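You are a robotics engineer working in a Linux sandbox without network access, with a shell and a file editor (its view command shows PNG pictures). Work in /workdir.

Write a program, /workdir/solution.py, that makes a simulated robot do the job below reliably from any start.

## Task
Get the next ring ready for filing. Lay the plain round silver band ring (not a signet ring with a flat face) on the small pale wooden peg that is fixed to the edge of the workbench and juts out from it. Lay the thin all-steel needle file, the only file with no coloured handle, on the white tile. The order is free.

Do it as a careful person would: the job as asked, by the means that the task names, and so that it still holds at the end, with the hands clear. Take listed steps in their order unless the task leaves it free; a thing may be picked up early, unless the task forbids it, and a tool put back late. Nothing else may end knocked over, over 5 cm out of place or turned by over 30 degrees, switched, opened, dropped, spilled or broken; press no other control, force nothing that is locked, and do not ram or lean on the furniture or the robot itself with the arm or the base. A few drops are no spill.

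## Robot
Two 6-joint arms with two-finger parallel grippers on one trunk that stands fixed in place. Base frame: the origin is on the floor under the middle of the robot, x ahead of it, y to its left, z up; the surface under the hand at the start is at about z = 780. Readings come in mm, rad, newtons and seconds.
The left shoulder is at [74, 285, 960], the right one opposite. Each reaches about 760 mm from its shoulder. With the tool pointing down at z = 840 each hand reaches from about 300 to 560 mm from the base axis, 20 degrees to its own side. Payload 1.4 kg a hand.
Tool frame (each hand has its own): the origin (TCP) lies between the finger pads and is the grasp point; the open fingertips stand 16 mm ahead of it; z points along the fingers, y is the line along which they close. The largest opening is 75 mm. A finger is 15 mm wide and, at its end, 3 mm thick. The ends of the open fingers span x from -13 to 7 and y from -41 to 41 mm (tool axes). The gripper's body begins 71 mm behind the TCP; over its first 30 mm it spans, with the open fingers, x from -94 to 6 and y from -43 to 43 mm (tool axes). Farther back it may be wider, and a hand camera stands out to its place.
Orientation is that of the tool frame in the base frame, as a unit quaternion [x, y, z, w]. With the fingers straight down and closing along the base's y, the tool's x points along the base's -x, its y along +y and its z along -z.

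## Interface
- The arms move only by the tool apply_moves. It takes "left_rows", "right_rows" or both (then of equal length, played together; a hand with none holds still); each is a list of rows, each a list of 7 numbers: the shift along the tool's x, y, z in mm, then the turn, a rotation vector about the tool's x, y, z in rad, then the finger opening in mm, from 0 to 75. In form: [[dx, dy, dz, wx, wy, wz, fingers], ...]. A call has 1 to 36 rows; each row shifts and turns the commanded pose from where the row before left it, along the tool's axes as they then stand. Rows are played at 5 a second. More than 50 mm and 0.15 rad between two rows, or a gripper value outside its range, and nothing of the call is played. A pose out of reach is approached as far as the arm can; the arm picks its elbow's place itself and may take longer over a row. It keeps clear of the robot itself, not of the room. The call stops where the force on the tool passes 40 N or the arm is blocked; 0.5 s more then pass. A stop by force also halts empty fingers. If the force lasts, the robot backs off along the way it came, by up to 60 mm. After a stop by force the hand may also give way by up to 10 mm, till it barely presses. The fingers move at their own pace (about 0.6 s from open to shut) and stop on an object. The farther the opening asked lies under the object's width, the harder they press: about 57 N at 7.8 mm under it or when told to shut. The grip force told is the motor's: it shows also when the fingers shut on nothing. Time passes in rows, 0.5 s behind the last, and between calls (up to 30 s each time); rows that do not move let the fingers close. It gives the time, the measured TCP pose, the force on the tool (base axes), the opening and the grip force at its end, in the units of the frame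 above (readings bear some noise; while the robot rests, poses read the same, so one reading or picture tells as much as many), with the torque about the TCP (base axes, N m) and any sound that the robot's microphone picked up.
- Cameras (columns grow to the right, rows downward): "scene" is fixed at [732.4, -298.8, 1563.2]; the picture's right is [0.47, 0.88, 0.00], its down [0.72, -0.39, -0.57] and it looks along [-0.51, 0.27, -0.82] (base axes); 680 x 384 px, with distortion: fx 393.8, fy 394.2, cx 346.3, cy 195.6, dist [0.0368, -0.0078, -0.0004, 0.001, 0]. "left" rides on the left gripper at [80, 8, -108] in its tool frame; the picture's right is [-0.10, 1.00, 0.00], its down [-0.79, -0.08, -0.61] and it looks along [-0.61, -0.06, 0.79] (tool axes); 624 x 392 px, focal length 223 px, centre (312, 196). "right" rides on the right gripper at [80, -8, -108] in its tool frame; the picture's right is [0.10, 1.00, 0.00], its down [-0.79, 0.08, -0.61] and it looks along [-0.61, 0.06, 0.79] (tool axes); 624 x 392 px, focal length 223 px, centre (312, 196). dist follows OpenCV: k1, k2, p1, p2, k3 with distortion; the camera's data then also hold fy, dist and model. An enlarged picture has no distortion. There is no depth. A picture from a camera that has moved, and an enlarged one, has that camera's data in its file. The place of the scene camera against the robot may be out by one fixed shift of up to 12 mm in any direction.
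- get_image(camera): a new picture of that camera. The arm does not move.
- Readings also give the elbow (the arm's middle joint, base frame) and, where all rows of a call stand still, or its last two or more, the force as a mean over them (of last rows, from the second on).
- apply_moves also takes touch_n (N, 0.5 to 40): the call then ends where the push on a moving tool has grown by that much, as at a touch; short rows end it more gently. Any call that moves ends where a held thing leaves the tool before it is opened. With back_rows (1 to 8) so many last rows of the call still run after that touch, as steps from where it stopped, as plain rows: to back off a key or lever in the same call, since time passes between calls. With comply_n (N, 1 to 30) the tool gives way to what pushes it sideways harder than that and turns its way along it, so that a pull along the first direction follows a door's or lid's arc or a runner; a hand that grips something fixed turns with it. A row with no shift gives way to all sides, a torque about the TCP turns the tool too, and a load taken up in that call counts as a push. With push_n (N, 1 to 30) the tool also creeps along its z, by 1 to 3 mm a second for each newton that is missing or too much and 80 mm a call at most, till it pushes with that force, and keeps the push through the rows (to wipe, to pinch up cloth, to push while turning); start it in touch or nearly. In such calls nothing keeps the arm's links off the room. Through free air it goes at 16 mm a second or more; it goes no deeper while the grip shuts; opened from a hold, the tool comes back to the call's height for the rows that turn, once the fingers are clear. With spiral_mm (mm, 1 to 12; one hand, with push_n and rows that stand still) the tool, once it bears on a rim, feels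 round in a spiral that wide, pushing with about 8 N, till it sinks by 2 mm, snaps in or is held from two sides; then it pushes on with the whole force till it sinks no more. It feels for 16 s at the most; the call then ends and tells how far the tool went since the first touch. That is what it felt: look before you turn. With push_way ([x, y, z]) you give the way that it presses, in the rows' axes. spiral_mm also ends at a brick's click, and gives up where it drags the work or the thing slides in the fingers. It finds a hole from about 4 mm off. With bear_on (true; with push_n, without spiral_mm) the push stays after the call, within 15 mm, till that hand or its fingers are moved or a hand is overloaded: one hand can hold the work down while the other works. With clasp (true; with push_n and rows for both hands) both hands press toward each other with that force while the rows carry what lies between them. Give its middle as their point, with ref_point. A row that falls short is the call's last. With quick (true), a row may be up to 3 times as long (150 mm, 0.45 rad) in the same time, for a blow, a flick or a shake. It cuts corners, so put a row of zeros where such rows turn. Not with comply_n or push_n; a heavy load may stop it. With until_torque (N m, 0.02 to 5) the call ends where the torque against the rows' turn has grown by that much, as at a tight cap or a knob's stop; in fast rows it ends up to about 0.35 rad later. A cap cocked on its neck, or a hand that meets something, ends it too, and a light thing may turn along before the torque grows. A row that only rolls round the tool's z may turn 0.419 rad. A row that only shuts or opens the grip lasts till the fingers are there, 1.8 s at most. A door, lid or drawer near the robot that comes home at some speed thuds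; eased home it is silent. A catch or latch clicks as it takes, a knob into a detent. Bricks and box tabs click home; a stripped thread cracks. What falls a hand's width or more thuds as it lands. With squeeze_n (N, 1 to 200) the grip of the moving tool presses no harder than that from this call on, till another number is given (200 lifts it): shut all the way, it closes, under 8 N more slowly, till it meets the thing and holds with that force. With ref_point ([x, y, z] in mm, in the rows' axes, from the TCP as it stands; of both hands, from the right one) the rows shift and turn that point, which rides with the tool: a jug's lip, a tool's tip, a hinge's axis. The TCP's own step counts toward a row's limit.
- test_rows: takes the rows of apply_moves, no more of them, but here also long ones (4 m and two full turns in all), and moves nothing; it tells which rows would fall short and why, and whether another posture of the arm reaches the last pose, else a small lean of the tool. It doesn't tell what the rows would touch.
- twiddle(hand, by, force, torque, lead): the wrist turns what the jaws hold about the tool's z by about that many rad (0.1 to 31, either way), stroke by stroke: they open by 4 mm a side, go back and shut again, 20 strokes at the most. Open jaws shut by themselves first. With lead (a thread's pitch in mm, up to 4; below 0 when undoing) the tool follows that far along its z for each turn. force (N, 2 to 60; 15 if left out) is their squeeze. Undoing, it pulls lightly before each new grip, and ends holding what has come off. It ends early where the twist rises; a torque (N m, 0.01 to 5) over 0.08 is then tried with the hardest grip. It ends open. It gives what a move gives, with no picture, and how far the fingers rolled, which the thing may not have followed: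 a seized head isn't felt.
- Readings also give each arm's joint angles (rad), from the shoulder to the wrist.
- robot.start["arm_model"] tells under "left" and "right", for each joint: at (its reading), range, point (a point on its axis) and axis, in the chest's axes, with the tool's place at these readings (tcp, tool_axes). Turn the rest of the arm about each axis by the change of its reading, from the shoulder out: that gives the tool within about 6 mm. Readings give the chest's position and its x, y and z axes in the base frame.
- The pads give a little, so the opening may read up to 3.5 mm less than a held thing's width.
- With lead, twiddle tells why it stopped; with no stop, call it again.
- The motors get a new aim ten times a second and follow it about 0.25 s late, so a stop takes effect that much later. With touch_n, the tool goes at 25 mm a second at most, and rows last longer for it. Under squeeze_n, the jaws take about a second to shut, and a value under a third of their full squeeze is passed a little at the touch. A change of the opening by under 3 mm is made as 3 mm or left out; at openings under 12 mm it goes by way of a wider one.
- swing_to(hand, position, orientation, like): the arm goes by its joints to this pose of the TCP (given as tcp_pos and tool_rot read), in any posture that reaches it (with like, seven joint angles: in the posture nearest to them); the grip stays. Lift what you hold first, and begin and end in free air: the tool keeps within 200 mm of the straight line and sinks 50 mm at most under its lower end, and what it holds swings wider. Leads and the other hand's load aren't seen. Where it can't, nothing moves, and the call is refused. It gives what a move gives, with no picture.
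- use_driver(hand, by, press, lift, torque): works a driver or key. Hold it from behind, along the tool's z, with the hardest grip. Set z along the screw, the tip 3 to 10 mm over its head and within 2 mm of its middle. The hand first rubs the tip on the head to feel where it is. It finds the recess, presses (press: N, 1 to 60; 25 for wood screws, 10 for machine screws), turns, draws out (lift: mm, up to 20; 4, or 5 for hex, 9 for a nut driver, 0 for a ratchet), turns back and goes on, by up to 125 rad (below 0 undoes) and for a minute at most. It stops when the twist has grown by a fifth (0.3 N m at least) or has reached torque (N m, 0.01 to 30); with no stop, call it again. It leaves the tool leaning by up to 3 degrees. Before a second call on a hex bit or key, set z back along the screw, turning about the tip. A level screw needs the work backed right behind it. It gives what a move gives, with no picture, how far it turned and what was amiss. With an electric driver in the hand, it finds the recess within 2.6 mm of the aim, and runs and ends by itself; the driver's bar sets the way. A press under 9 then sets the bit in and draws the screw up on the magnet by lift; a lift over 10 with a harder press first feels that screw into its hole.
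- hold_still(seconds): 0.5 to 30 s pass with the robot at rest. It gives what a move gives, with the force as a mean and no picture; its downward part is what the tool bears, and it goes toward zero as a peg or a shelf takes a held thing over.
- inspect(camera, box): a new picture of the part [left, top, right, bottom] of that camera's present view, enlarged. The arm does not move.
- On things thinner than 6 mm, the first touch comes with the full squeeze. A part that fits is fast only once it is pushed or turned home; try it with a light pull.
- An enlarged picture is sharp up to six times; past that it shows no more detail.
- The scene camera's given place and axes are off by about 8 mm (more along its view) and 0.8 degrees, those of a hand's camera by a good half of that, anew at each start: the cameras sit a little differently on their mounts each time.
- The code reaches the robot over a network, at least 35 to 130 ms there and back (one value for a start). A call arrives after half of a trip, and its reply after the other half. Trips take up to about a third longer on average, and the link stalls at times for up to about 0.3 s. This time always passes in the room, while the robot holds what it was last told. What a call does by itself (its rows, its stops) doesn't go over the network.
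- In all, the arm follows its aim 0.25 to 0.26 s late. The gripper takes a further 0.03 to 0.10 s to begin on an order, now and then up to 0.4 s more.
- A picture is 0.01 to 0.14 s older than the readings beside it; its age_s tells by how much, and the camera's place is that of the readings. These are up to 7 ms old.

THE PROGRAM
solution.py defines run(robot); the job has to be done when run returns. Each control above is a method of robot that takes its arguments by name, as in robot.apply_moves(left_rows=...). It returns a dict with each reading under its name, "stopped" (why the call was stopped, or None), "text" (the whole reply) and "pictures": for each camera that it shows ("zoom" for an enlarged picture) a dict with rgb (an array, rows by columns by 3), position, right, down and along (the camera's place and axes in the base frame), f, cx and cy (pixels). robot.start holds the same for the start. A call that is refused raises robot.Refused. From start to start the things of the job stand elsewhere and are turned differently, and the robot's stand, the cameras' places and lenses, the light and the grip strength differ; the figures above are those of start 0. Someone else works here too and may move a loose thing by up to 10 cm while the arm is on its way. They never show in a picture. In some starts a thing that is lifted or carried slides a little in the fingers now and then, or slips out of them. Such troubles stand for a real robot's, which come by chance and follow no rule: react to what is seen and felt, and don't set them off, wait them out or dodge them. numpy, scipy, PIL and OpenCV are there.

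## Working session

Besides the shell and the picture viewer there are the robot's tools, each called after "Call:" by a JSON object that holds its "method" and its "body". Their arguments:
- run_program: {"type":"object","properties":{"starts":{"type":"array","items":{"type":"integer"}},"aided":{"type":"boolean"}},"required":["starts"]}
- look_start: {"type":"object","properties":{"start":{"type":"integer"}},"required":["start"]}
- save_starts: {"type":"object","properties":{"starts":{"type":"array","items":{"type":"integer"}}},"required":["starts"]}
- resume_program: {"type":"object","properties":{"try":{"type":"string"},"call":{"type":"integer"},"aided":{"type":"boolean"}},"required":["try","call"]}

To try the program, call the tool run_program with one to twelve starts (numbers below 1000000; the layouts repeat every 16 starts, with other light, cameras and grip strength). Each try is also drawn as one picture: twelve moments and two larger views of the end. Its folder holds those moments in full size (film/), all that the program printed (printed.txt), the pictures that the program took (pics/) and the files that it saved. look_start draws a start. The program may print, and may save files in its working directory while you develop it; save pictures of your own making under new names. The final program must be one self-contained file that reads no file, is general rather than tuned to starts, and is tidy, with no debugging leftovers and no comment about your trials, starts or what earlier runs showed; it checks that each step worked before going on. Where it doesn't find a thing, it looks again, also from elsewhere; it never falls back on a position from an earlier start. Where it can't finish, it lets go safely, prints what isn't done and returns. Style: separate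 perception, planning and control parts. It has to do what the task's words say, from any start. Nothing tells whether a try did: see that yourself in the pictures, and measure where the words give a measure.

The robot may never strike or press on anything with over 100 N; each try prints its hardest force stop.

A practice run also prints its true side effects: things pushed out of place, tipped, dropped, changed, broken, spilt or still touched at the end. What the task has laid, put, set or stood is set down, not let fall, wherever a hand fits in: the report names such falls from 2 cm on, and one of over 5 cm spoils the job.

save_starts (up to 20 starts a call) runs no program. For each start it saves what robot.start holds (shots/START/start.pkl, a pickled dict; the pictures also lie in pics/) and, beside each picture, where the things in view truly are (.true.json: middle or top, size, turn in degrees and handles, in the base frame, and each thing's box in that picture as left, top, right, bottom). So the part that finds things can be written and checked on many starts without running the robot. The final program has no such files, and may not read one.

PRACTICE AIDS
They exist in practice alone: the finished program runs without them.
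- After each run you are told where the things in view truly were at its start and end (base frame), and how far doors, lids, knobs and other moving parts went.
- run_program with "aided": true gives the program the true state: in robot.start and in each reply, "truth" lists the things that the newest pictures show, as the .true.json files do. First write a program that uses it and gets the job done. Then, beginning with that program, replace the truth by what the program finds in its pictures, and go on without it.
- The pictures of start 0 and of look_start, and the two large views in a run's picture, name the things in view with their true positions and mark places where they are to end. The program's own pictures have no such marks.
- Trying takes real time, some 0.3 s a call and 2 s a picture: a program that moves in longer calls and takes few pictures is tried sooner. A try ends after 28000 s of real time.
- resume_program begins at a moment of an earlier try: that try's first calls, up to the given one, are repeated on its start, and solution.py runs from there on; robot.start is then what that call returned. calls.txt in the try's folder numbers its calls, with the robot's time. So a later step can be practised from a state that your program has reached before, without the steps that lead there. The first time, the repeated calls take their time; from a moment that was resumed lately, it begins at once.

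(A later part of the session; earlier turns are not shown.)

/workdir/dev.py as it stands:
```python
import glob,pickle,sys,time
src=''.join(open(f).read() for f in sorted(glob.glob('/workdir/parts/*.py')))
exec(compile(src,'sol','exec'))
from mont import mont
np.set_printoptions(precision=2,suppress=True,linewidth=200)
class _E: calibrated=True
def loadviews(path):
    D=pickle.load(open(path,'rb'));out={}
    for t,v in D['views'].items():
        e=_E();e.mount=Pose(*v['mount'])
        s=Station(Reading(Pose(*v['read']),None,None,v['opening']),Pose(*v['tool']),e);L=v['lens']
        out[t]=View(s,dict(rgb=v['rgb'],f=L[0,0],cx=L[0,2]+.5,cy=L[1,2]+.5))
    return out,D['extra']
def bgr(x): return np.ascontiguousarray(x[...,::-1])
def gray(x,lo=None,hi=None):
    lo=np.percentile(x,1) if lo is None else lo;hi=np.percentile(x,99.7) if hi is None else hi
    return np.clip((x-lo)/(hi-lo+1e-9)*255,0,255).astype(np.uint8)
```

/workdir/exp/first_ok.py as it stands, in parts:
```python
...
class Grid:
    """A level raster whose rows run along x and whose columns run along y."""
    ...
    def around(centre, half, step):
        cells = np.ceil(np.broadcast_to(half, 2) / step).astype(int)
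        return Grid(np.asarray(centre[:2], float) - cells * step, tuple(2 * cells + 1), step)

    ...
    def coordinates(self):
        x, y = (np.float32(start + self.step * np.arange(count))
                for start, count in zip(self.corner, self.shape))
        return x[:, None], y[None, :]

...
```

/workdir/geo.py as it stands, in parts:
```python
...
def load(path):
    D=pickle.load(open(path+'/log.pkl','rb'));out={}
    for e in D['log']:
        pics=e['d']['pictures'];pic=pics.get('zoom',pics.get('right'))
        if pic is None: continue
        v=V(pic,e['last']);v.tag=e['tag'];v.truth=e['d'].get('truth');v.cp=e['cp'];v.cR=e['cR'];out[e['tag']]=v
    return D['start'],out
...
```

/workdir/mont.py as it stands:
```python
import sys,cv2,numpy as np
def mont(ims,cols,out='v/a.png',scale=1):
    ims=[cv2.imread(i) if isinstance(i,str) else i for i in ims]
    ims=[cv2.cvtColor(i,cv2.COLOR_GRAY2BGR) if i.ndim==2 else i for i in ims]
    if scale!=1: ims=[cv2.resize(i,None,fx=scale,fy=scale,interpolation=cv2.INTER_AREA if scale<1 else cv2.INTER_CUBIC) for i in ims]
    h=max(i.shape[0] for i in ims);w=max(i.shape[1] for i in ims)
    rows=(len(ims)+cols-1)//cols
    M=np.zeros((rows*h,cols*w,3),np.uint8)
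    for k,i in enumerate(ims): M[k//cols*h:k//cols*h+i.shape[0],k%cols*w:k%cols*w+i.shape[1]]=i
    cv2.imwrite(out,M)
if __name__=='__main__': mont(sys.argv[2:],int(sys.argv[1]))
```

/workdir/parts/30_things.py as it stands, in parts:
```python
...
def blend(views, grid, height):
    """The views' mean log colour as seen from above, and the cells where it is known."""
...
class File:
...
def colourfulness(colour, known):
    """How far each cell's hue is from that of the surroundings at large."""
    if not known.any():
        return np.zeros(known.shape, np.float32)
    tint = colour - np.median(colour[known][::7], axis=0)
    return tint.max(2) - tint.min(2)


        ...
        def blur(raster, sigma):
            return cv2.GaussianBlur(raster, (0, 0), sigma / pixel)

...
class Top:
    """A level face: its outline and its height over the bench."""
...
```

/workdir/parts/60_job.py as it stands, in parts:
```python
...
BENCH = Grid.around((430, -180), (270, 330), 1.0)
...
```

```bash
cd /workdir && cat parts/40_planning.py; cat parts/10_geometry.py; ls parts; cat parts/0*
```

```text
# ======================================================================================
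# Planning
# ======================================================================================

TIP_CORNERS = np.array([(-5.5, 0.0, 15.0), (6.0, 0.0, 15.0)])
CAMERA_PLACE = np.array([80.0, -8.0, -108.0])
SHOULDER = np.array([74.0, -285.0])
CHEST_FRONT, CHEST_TOP, CAMERA_ROOM = 160.0, 915.0, 28.0
TRAVEL_Z = BENCH_Z + 90


def hand_points(opening):
    """Points on the underside of the fingers and of the gripper's body, in the tool frame."""
    corners = np.array([(6.0, -30.0), (6.0, 15.0), (-5.5, 15.0), (-75.0, -64.0)])
    x, z = np.vstack([np.linspace(a, b, int(np.linalg.norm(b - a) / 1.5))
                      for a, b in zip(corners, corners[1:])]).T
    thickness = np.interp(z, (-54, -9, 15), (24, 7, 3))
    fingers = [np.c_[x, side * (opening / 2 + share * thickness), z]
               for side in (-1, 1) for share in (0, 0.5, 1)]
    body = itertools.product(np.linspace(-94, 6, 15), np.linspace(-44, 44, 15), [-71])
    return np.vstack(fingers + [list(body)])


def camera_is_free(pose):
    """The arm keeps itself off the robot's chest, but not its camera."""
    x, _, z = pose.apply(CAMERA_PLACE)
    return np.hypot(max(x - CHEST_FRONT, 0), max(z - CHEST_TOP, 0)) > CAMERA_ROOM


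def between(waypoints, stride=12.0, angle=0.1):
    """Poses along the straight lines through the waypoints, without the first."""
    poses = []
    for first, last in zip(waypoints, waypoints[1:]):
        way = last.minus(first)
        count = 1 + int(max(np.linalg.norm(way[:3]) / stride, np.linalg.norm(way[3:]) / angle))
        poses += [first.toward(last, (k + 1) / count) for k in range(count)]
    return poses


def route(start, goal):
    """Waypoints for the empty hand: up, across above everything, and down."""
    first, last = (pose.raised(max(TRAVEL_Z - pose.origin[2], 0)) for pose in (start, goal))
    return [first, last, goal]


def viewpoints(place):
    """Sets of poses that show a place from left and right, the steepest views first."""
    bearing = np.degrees(np.arctan2(*(place - SHOULDER)[::-1]))
    for pitch, yaw in itertools.product((-25, -15, -5, 5, 15, 25), (bearing / 3, bearing)):
        axes = attitude(yaw, pitch)
        camera = axes @ CAMERA_PLACE
        drop = TRAVEL_Z + camera[2] - BENCH_Z
        foot = place - heading(yaw)[:2] * drop * np.tan(np.radians(pitch + 20))
        feet = (foot + heading(yaw + 90)[:2] * aside for aside in (-45, 0, 45))
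        yield [Pose(axes, [max(x, CHEST_FRONT + 55) - camera[0], y - camera[1], TRAVEL_Z])
               for x, y in feet]


class Clutter:
    """What stands in the way, as heights over the bench."""

    MARGINS, WEIGHTS = (0, 2, 4), (3.0, 1.0, 0.3)

    def __init__(self, grid, heights):
        self.grid = grid
        self.layers = [cv2.dilate(np.where(heights > 0, heights + margin, heights),
                                  grid.disc(margin)) for margin in self.MARGINS]

    def conflict(self, poses, points):
        """How deep the tool's points come into things, or near them; zero if they stay clear."""
        places = np.vstack([pose.apply(points) for pose in poses])
        heights = np.maximum(places[:, 2] - BENCH_Z, 0)
        return sum(weight * max((self.grid.sample(layer, places) - heights).max(), 0)
                   for weight, layer in zip(self.WEIGHTS, self.layers))


@dataclass
class Hold:
    """A way to stand over a thing, to take it or to leave it; height is the fingertips'."""
    place: np.ndarray
    height: float
    yaw: float
    pitch: float
    opening: float
    cost: float

    @property
    def pose(self):
        axes = attitude(self.yaw, self.pitch)
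        low, high = sorted(TIP_CORNERS @ axes.T, key=lambda corner: corner[2])
        pinch = np.r_[(0.75 * low + 0.25 * high)[:2], low[2]]
        return Pose(axes, above_bench(self.place, self.height) - pinch)


def freest_first(clutter, holds, shut):
    def cost(hold):
        points = np.vstack([hand_points(hold.opening), hand_points(shut)])
        return hold.cost + clutter.conflict([hold.pose], points)

    return sorted((hold for hold in holds if camera_is_free(hold.pose)), key=cost)


def ring_holds(clutter, place, base, pitch, openings):
    """Fingers round the band's outside, their tips just above what it lies on."""
    holds = [Hold(place, base + 1.8, yaw, pitch, opening,
                  abs(yaw - 25) / 40 + (openings[0] - opening) / 5)
             for yaw, opening in itertools.product(range(-60, 111, 10), openings)]
    return freest_first(clutter, holds, RING_WIDTH)


def file_holds(clutter, file):
    """Fingers across the handle near the file's middle. They lean out, as far places need."""
    holds = []
    for end, grip, pitch, opening in itertools.product((0, 180), (-12, -22, 8), (22, 30), (20, 14)):
        yaw = (file.yaw + end + 150) % 360 - 150
        cost = abs(yaw - 20) / 60 + abs(grip + 12) / 10 + (pitch - 22) / 4 + (20 - opening) / 6
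        holds.append(Hold(file.along(grip), file.base, yaw, pitch, opening, cost))
    return freest_first(clutter, holds, FILE_THICKNESS)


def tile_holds(clutter, tile, ahead, pitch):
    """Holds that lay a file, whose middle is ahead of the fingers, along the tile."""
    holds = []
    for yaw, short in itertools.product(range(-60, 91, 10), (0, 12)):
        way = heading(yaw)[:2]
        support = min(next(d for d in itertools.count() if tile.margin(tile.place + d * end) < 12)
                      for end in (way, -way))
        holds.append(Hold(tile.place - (ahead + short) * way, tile.height, yaw, pitch, 24,
                          abs(yaw - 10) / 20 - support / 20 + short / 2))
    return freest_first(clutter, holds, FILE_THICKNESS)


def carries(clutter, start, goal, load, levels, by_way_of=(0, 0, 0)):
    """Paths that bring the load over the goal with the TCP at one of the levels, the best first."""
    points = np.vstack([hand_points(RING_WIDTH)[::3], load])
    found = []
    for level, (turn_from, turn_to) in itertools.product(
            levels, ((0, 0.5), (0.15, 0.5), (0, 1), (0.3, 0.7), (0.5, 1))):
        first, last = (pose.raised(level - pose.origin[2]) for pose in (start, goal))
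        turned = Pose(last.axes, last.origin + by_way_of)
        path = [first, Pose(first.axes, first.toward(turned, turn_from).origin),
                Pose(last.axes, first.toward(turned, turn_to).origin), turned, last]
        poses = between(path, 5.0, 0.05)
        if all(camera_is_free(pose) for pose in poses):
            found.append((clutter.conflict(poses, points) + level / 10 + turn_to, path))
    return [path for _, path in sorted(found, key=lambda pair: pair[0])]


"""Lay the band ring on the bench pin and the all-steel needle file on the white tile.

The arm's readings are some degrees off, so the program calibrates itself: it registers every
hand picture on the bench's grain, fits an error model of the arm to these registrations, and
finds its own fingers in the pictures. All places below are in that corrected frame, in mm,
with the bench top at BENCH_Z.

Parts: geometry, perception, planning, control, the job.
"""
import itertools
from dataclasses import dataclass

import cv2
import numpy as np
from scipy import ndimage
from scipy.spatial.transform import Rotation

SIDE, OTHER_SIDE = "right", "left"
BENCH_Z = 780.0
WIDE_OPEN = 75.0


# ======================================================================================
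# Geometry
# ======================================================================================

def turn(vector):
    return Rotation.from_rotvec(vector).as_matrix()


def turn_vector(matrix):
    return Rotation.from_matrix(matrix).as_rotvec()


def cross_matrix(v):
    m = np.zeros(v.shape[:-1] + (3, 3))
    m[..., 0, 1], m[..., 0, 2], m[..., 1, 2] = -v[..., 2], v[..., 1], -v[..., 0]
    return m - np.swapaxes(m, -1, -2)


def heading(degrees):
    return np.array([np.cos(np.radians(degrees)), np.sin(np.radians(degrees)), 0.0])


def above_bench(xy, height):
    return np.array([xy[0], xy[1], BENCH_Z + height])


def attitude(yaw, pitch=0.0, roll=0.0):
    """Tool axes; all zero is fingers down, and a positive pitch points them toward the yaw."""
    lean = Rotation.from_euler("ZYX", [yaw, -pitch, roll], degrees=True)
    return lean.as_matrix() @ np.diag([-1.0, 1.0, -1.0])


class Pose:
    def __init__(self, axes, origin):
        self.axes = np.asarray(axes, float)
        self.origin = np.asarray(origin, float)

    def __matmul__(self, other):
        return Pose(self.axes @ other.axes, self.apply(other.origin))

    def apply(self, points):
        return np.asarray(points, float) @ self.axes.T + self.origin

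    def inverse(self):
        return Pose(self.axes.T, -self.axes.T @ self.origin)

    def plus(self, step):
        """Shifted by step[:3] and turned about its own origin by step[3:], in the outer axes."""
        return Pose(turn(step[3:]) @ self.axes, self.origin + step[:3])

    def minus(self, other):
        return np.r_[self.origin - other.origin, turn_vector(self.axes @ other.axes.T)]

    def raised(self, height):
        return Pose(self.axes, self.origin + [0.0, 0.0, height])

    def toward(self, other, share):
        return self.plus(share * other.minus(self))


ORIGIN = Pose(np.eye(3), np.zeros(3))


def pose_with(axes, tool_point, place):
    """The tool pose with these axes that brings a point of the tool to a place."""
    return Pose(axes, np.asarray(place, float) - axes @ np.asarray(tool_point, float))


@dataclass
class Grid:
    """A level raster whose rows run along x and whose columns run along y."""
    corner: np.ndarray
    shape: tuple
    step: float

    @staticmethod
    def around(centre, half, step):
        cells = np.ceil(np.broadcast_to(half, 2) / step).astype(int)
        return Grid(np.asarray(centre[:2], float) - cells * step, tuple(2 * cells + 1), step)

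    def place(self, cells):
        return self.corner + np.asarray(cells, float) * self.step

    def cell(self, places):
        return (np.asarray(places, float)[..., :2] - self.corner) / self.step

    def coordinates(self):
        x, y = (np.float32(start + self.step * np.arange(count))
                for start, count in zip(self.corner, self.shape))
        return x[:, None], y[None, :]

    def sample(self, raster, places, order=1, outside=0.0):
        cells = np.moveaxis(self.cell(places), -1, 0)
        return ndimage.map_coordinates(raster, cells, order=order, cval=outside)

    def blur(self, raster, sigma):
        return cv2.GaussianBlur(raster, (0, 0), sigma / self.step)

    def disc(self, radius):
        size = 2 * int(round(radius / self.step)) + 1
        return cv2.getStructuringElement(cv2.MORPH_ELLIPSE, (size, size))


class Linkage:
    """The arm's nominal kinematics."""

    def __init__(self, start):
        model = start["arm_model"][SIDE]
        chest = Pose(np.transpose(start["chest axes"]), start["chest position"])
        self.moving = [j for j, axis in enumerate(model["axis"]) if any(axis)]
        self.rest = np.array(model["at"])[self.moving]
        self.limits = np.array(model["range"])[self.moving]
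        axes = np.array(model["axis"])[self.moving] @ chest.axes.T
        self.axes = axes / np.linalg.norm(axes, axis=1, keepdims=True)
        self.points = chest.apply(np.array(model["point"])[self.moving])
        tool_axes = Rotation.from_matrix(np.transpose(model["tool_axes"])).as_matrix()
        self.tool = chest @ Pose(tool_axes, model["tcp"])

    def chain(self, joints):
        """The joints' axes, a point on each, and the tool's pose."""
        link, axes, points = ORIGIN, [], []
        turns = turn(self.axes * (joints - self.rest)[:, None])
        for axis, point, joint_turn in zip(self.axes, self.points, turns):
            axes.append(link.axes @ axis)
            points.append(link.apply(point))
            link = link @ Pose(joint_turn, point - joint_turn @ point)
        return np.array(axes), np.array(points), link @ self.tool

    @staticmethod
    def jacobian(axes, points, place):
        return np.vstack([np.cross(axes, place - points).T, axes.T])

    def solve(self, pose, joints, margin=0.04):
        """Joint angles near the given ones that reach the pose, or None."""
        weight = np.r_[1, 1, 1, 200, 200, 200]
        for _ in range(40):
            axes, points, tool = self.chain(joints)
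            miss = pose.minus(tool) * weight
            if np.abs(miss).max() < 0.1:
                return joints
            jacobian = self.jacobian(axes, points, tool.origin) * weight[:, None]
            step = np.linalg.solve(jacobian.T @ jacobian + 4 * np.eye(6), jacobian.T @ miss)
            step *= min(1.0, 0.4 / np.abs(step).max())
            moved = np.clip(joints + step, self.limits[:, 0] + margin, self.limits[:, 1] - margin)
            if np.abs(moved - joints).max() < 1e-5:
                break
            joints = moved
        return None


@dataclass
class Reading:
    """What the motors tell; travel is the way each joint last moved."""
    pose: Pose
    joints: np.ndarray
    travel: np.ndarray
    opening: float


class ArmErrors:
    """Where the tool truly is for a reading: base, joint zeros, tool mount, sag and play."""

    MEAN = np.r_[0, 0, 0, 0, -0.015, 0,
                 np.zeros(12),
                 0, 0.0008, 0.0008, 0.01, 0.011, 0,
                 -0.0025, -0.0006, 0, 0, -0.0008, -0.0006]
    SPREAD = np.r_[20, 20, 12, 0.005, 0.006, 0.004,
                   0.008, 0.01, 0.01, 0.04, 0.04, 0.04,
                   1.0, 1.0, 1.0, 0.004, 0.004, 0.004,
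                   1e-5, 0.0005, 0.0005, 0.003, 0.004, 1e-5,
                   0.0008, 0.0005, 0.0005, 0.0005, 0.0005, 0.0005]
    LINK_WEIGHTS = np.array([13.7, 9.8, 4.4, 3.9, 6.9])

    def __init__(self, linkage):
        self.linkage = linkage
        self.values = self.MEAN.copy()

    def _gravity_torques(self, axes, points, tool):
        centres = np.vstack([(points[1:4] + points[2:5]) / 2, points[5],
                             tool.apply([-35, 0, -100])])
        torques = np.zeros(6)
        for link, (weight, centre) in enumerate(zip(self.LINK_WEIGHTS, centres), start=1):
            moments = np.cross(centre - points, [0, 0, -weight / 1000])
            torques[:link + 1] += (axes * moments).sum(1)[:link + 1]
        return torques

    def _correction(self, joints, travel):
        """The poses that go before and behind a read pose, and the parts of their Jacobian."""
        base, zeros, mount, sag, play = self.values.reshape(5, 6)
        axes, points, tool = self.linkage.chain(joints)
        torques = self._gravity_torques(axes, points, tool)
        bent = self.linkage.chain(joints + zeros + sag * torques + play * travel)[2]
        foot = Pose(np.eye(3), points[0])
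        before = foot.plus(base) @ foot.inverse() @ bent @ tool.inverse()
        return before, ORIGIN.plus(mount), (axes, points, torques)

    def true_pose(self, reading):
        before, behind, _ = self._correction(reading.joints, reading.travel)
        return before @ reading.pose @ behind

    def jacobian(self, reading):
        axes, points, torques = self._correction(reading.joints, reading.travel)[2]
        by_joint = self.linkage.jacobian(axes, points, reading.pose.origin)
        by_base = np.eye(6)
        by_base[:3, 3:] = -cross_matrix(reading.pose.origin - points[0])
        by_mount = np.kron(np.eye(2), reading.pose.axes)
        return np.hstack([by_base, by_joint, by_mount, by_joint * torques,
                          by_joint * reading.travel])

    def read_pose(self, true_pose, joints):
        """The read pose and joint angles at which the tool has a true pose, or None."""
        for _ in range(3):
            before, behind, _ = self._correction(joints, np.zeros(6))
            pose = before.inverse() @ true_pose @ behind.inverse()
            joints = self.linkage.solve(pose, joints)
            if joints is None:
                return None
        return pose, joints


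10_geometry.py
20_views.py
30_things.py
40_planning.py
50_control.py
60_job.pycat: 'parts/0*': No such file or directory
```

```bash
cd /workdir && for s in 1 2 3 4 5 6; do echo s$s; grep "tile seen" runs/009_start$s/log.txt | head -1; done; cat > t20.py <<'E'
from dev import *
import re
ims=[]
for s,r in [(0,'008')]+[(s,'009') for s in range(1,7)]:
    log=open(f'runs/{r}_start{s}/log.txt').read()
    k=int(re.search(r'v(\d+)\] tile seen',log).group(1))-1
    D=pickle.load(open(f'runs/{r}_start{s}/views.pkl','rb'))
    D['views']={t:v for t,v in D['views'].items() if t<70 or t==k or t>len(D['views'])-20}
    pickle.dump(D,open(f'runs/{r}_start{s}/small.pkl','wb'))
    ims.append(bgr(D['views'][k]['rgb']));print(s,k)
mont(ims,3,'v/a.png',0.9)
E
python3 t20.py; du -sh runs/*
```

```text
s1
[143 c112 v46] tile seen None 1.7
s2
[180 c136 v54] tile seen None 1.7
s3
[205 c151 v60] tile seen None 1.8
s4
[216 c162 v58] tile seen None 2.0
s5
[256 c223 v78] tile seen None 1.9
s6
[161 c123 v46] tile seen (([ 576. , -105.8]), 3062.0) 1.8
18M	runs/002_start0
24M	runs/003_start0
14M	runs/004_start0
56M	runs/005_start0
57M	runs/005_start1
57M	runs/005_start3
58M	runs/005_start5
55M	runs/005_start6
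56M	runs/005_start7
5.0M	runs/006_start5
43M	runs/007_start0
44M	runs/007_start5
62M	runs/008_start0
233M	runs/009_start1
218M	runs/009_start2
215M	runs/009_start3
244M	runs/009_start4
151M	runs/009_start5
86M	runs/009_start6Traceback (most recent call last):
  File "/workdir/t20.py", line 6, in <module>
    k=int(re.search(r'v(\d+)\] tile seen',log).group(1))-1
          ^^^^^^^^^^^^^^^^^^^^^^^^^^^^^^^^^^^^^^^^^^
AttributeError: 'NoneType' object has no attribute 'group'
```

View /workdir/v/a.png

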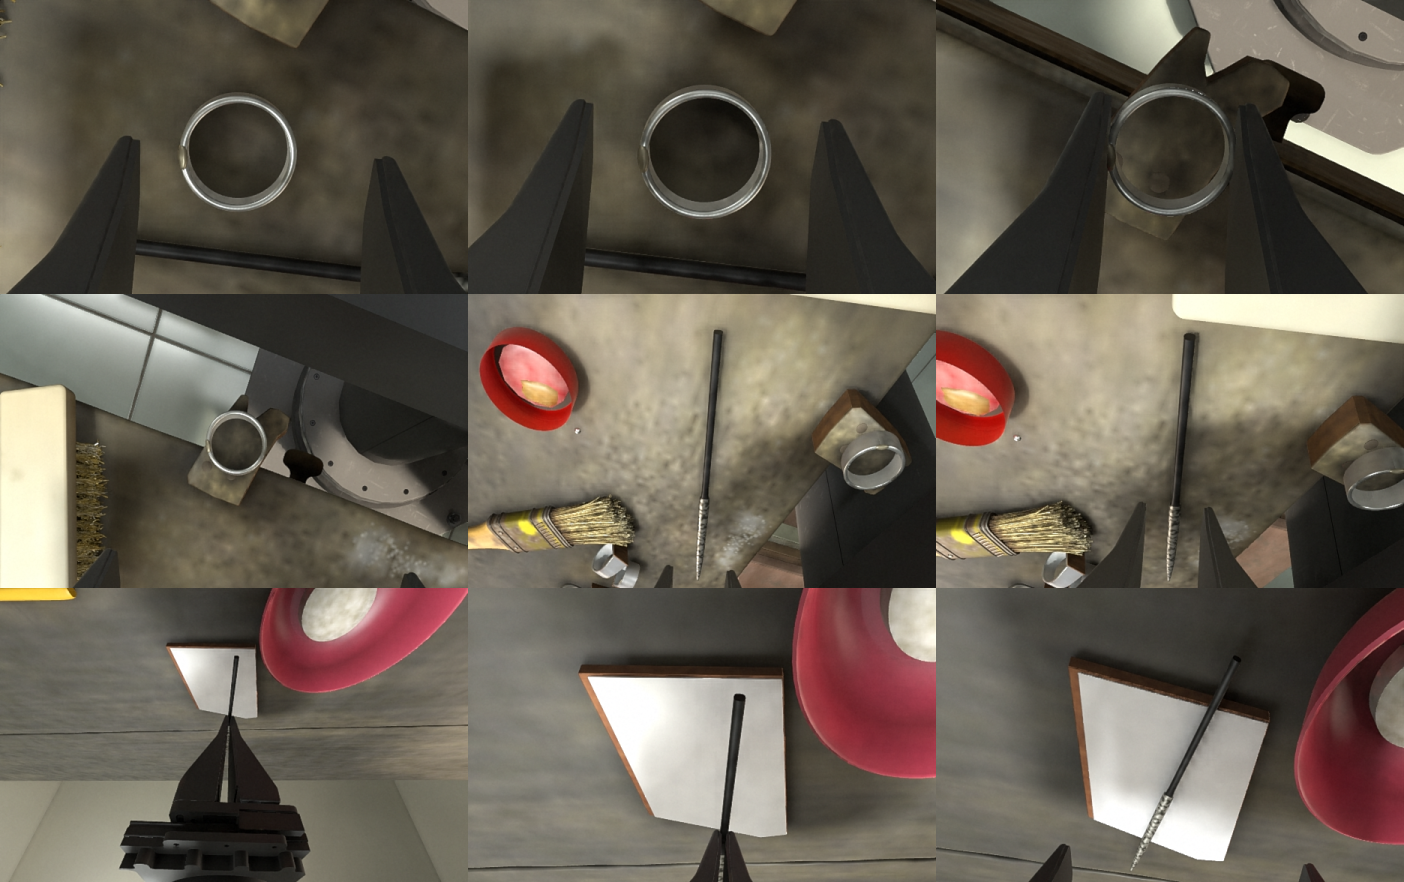

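```bash
cd /workdir && sed -i "s/\[(0,'008')\]+//" t20.py && python3 t20.py
```

```text
1 45
2 53
3 59
4 57
5 77
6 45
```

View /workdir/v/a.png

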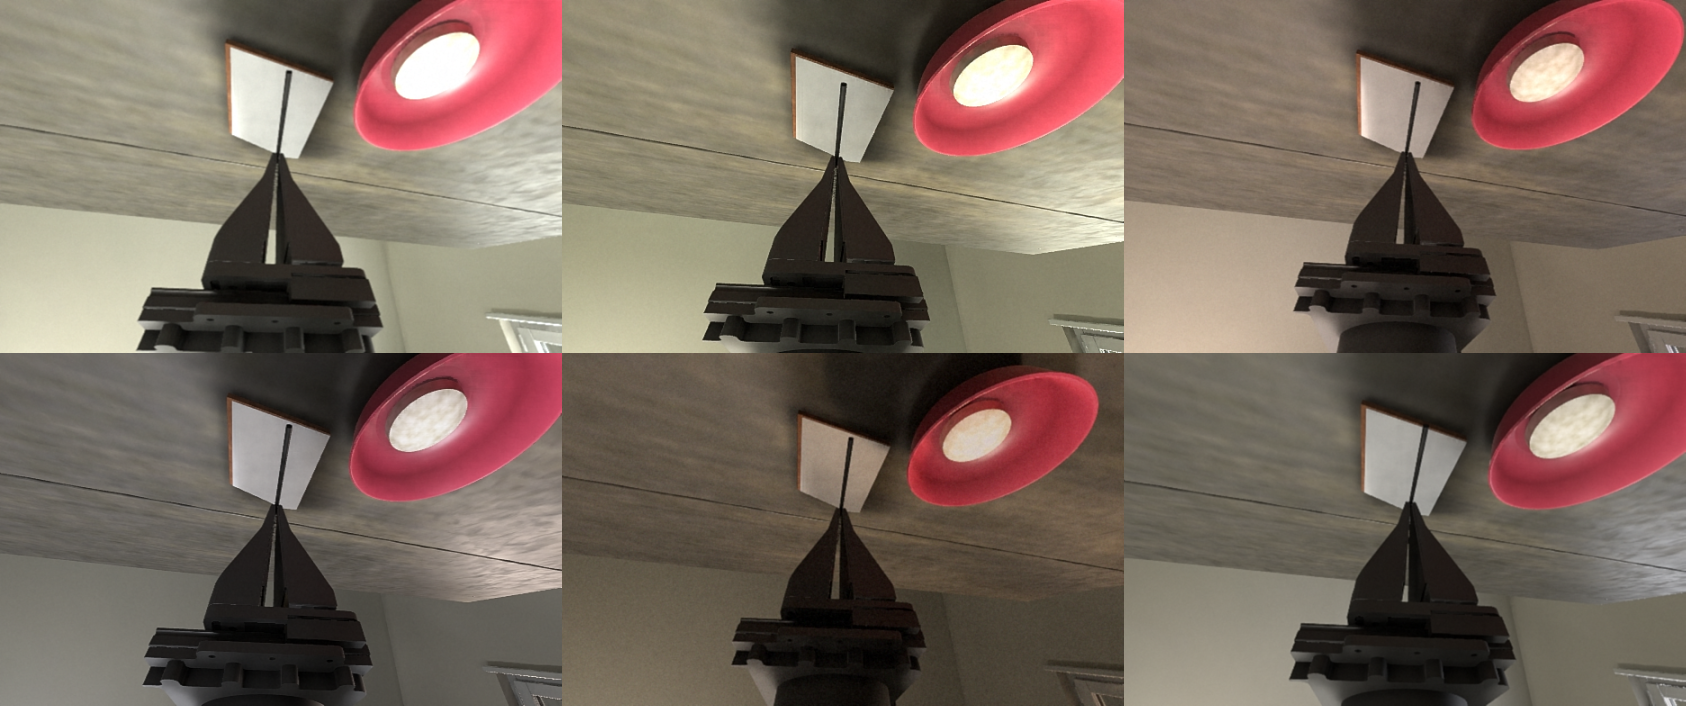

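```bash
cd /workdir && cat > t21.py <<'E'
from dev import *
ims=[]
for s,k in zip(range(1,7),(45,53,59,57,77,45)):
    V,ex=loadviews(f'runs/009_start{s}/small.pkl')
    g=Grid.around((578,-92),170,1.0)
    for views in ([V[k]],[V[i] for i in range(0,11)]):
        colour,known=blend(views,g,6.0)
        shade=g.blur(colour.mean(2),1.0);med=np.median(shade[known])
        t=Top(ex['tile']['outline'],6.) if ex['tile'] else None
        x,y=g.coordinates();ins=(np.hypot(x-578,y+92)<28)
        ring=(np.hypot(x-578,y+92)>70)&(np.hypot(x-578,y+92)<100)&known
        print(s,len(views),'in',np.percentile(shade[ins]-med,[25,50,90]),'around',np.percentile(shade[ring]-med,[10,50,75,90]),'col',np.median(colourfulness(colour,known)[ins]))
        ims.append(cv2.cvtColor(gray((shade-med)*known,-0.8,1.2),cv2.COLOR_GRAY2BGR))
mont(ims,4,'v/a.png',1)
E
python3 t21.py
```

```text
1 1 in [0.37 0.4  0.43] around [-0.69  0.    0.06  0.09] col 0.15640402
1 11 in [0.53 0.55 0.55] around [-0.4  -0.03  0.07  0.11] col 0.17767286
2 1 in [0.25 0.28 0.33] around [-0.81 -0.03  0.05  0.09] col 0.18144989
2 11 in [0.62 0.67 0.75] around [-0.46 -0.04  0.07  0.12] col 0.22884941
3 1 in [0.33 0.37 0.44] around [-0.78 -0.06  0.05  0.09] col 0.15097475
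3 11 in [0.75 0.8  0.89] around [-0.4  -0.03  0.06  0.1 ] col 0.19562292
4 1 in [0.38 0.43 0.48] around [-0.79 -0.01  0.05  0.08] col 0.11855841
4 11 in [0.7  0.76 0.77] around [-0.43 -0.04  0.07  0.13] col 0.13716888
5 1 in [0.37 0.42 0.49] around [-0.9  -0.01  0.06  0.1 ] col 0.103982925
5 11 in [0.79 0.81 0.89] around [-0.41 -0.02  0.08  0.12] col 0.18752098
6 1 in [0.45 0.47 0.51] around [-0.7  -0.01  0.06  0.1 ] col 0.16117716
6 11 in [0.75 0.79 0.86] around [-0.38 -0.02  0.05  0.08] col 0.15544224
```

View /workdir/v/a.png

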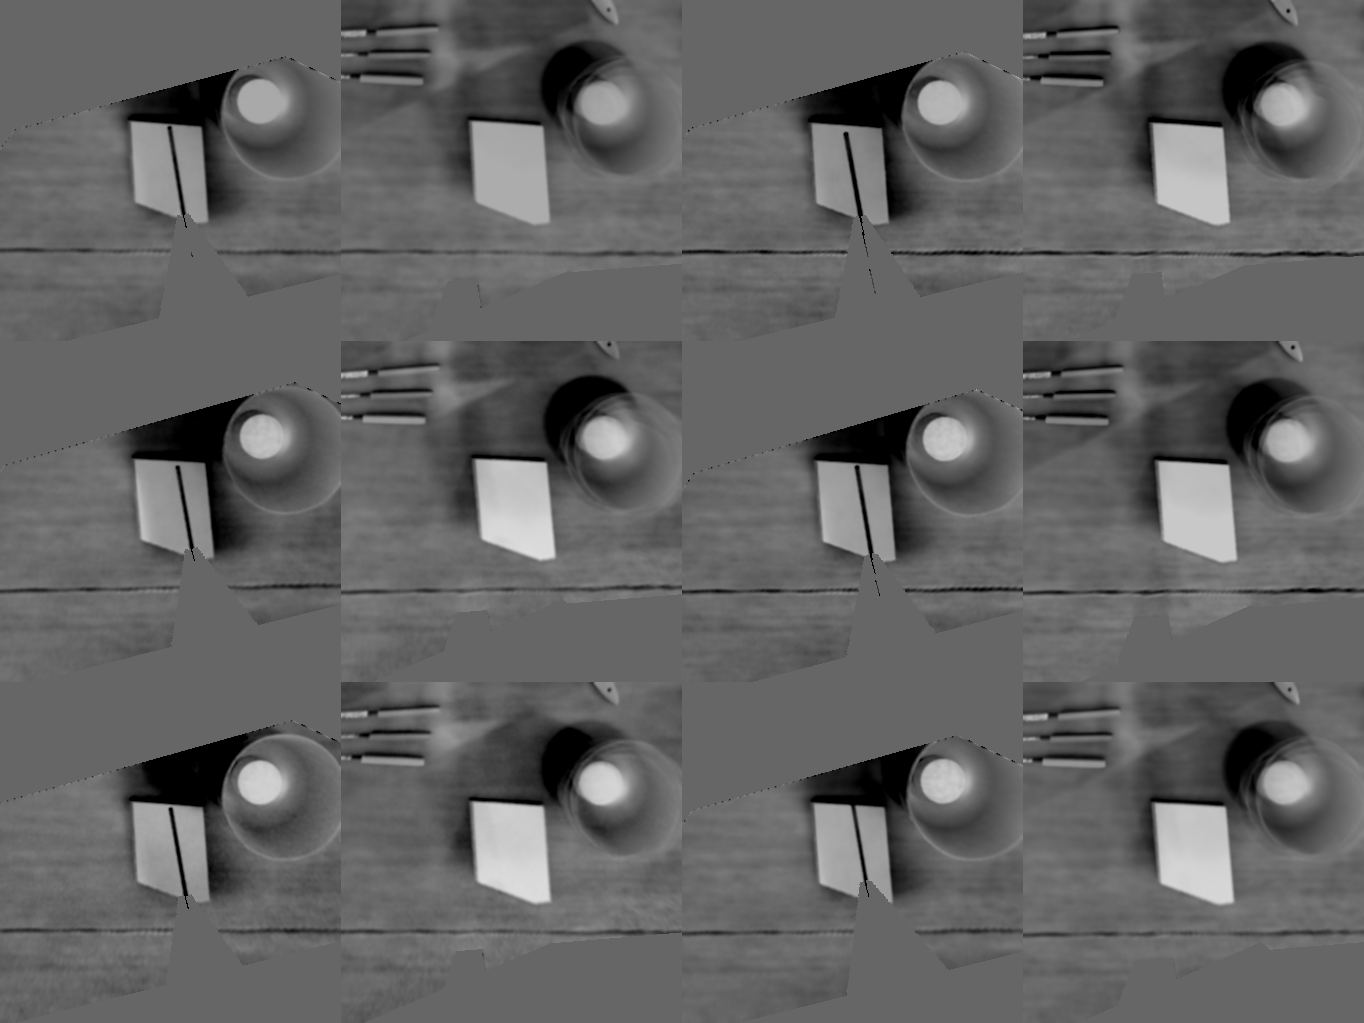

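```bash
cd /workdir && cat > t22.py <<'E'
from dev import *
ims=[]
for s in (1,5):
    V,ex=loadviews(f'runs/009_start{s}/small.pkl')
    g=BENCH
    colour,known=blend([V[i] for i in range(0,11)],g,6.0)
    ims.append(bgr(np.clip((np.exp(colour)-12)*known[...,None],0,255).astype(np.uint8)))
mont(ims,2,'v/a.png',1.2)
E
python3 t22.py
```

```text
(no output)
```

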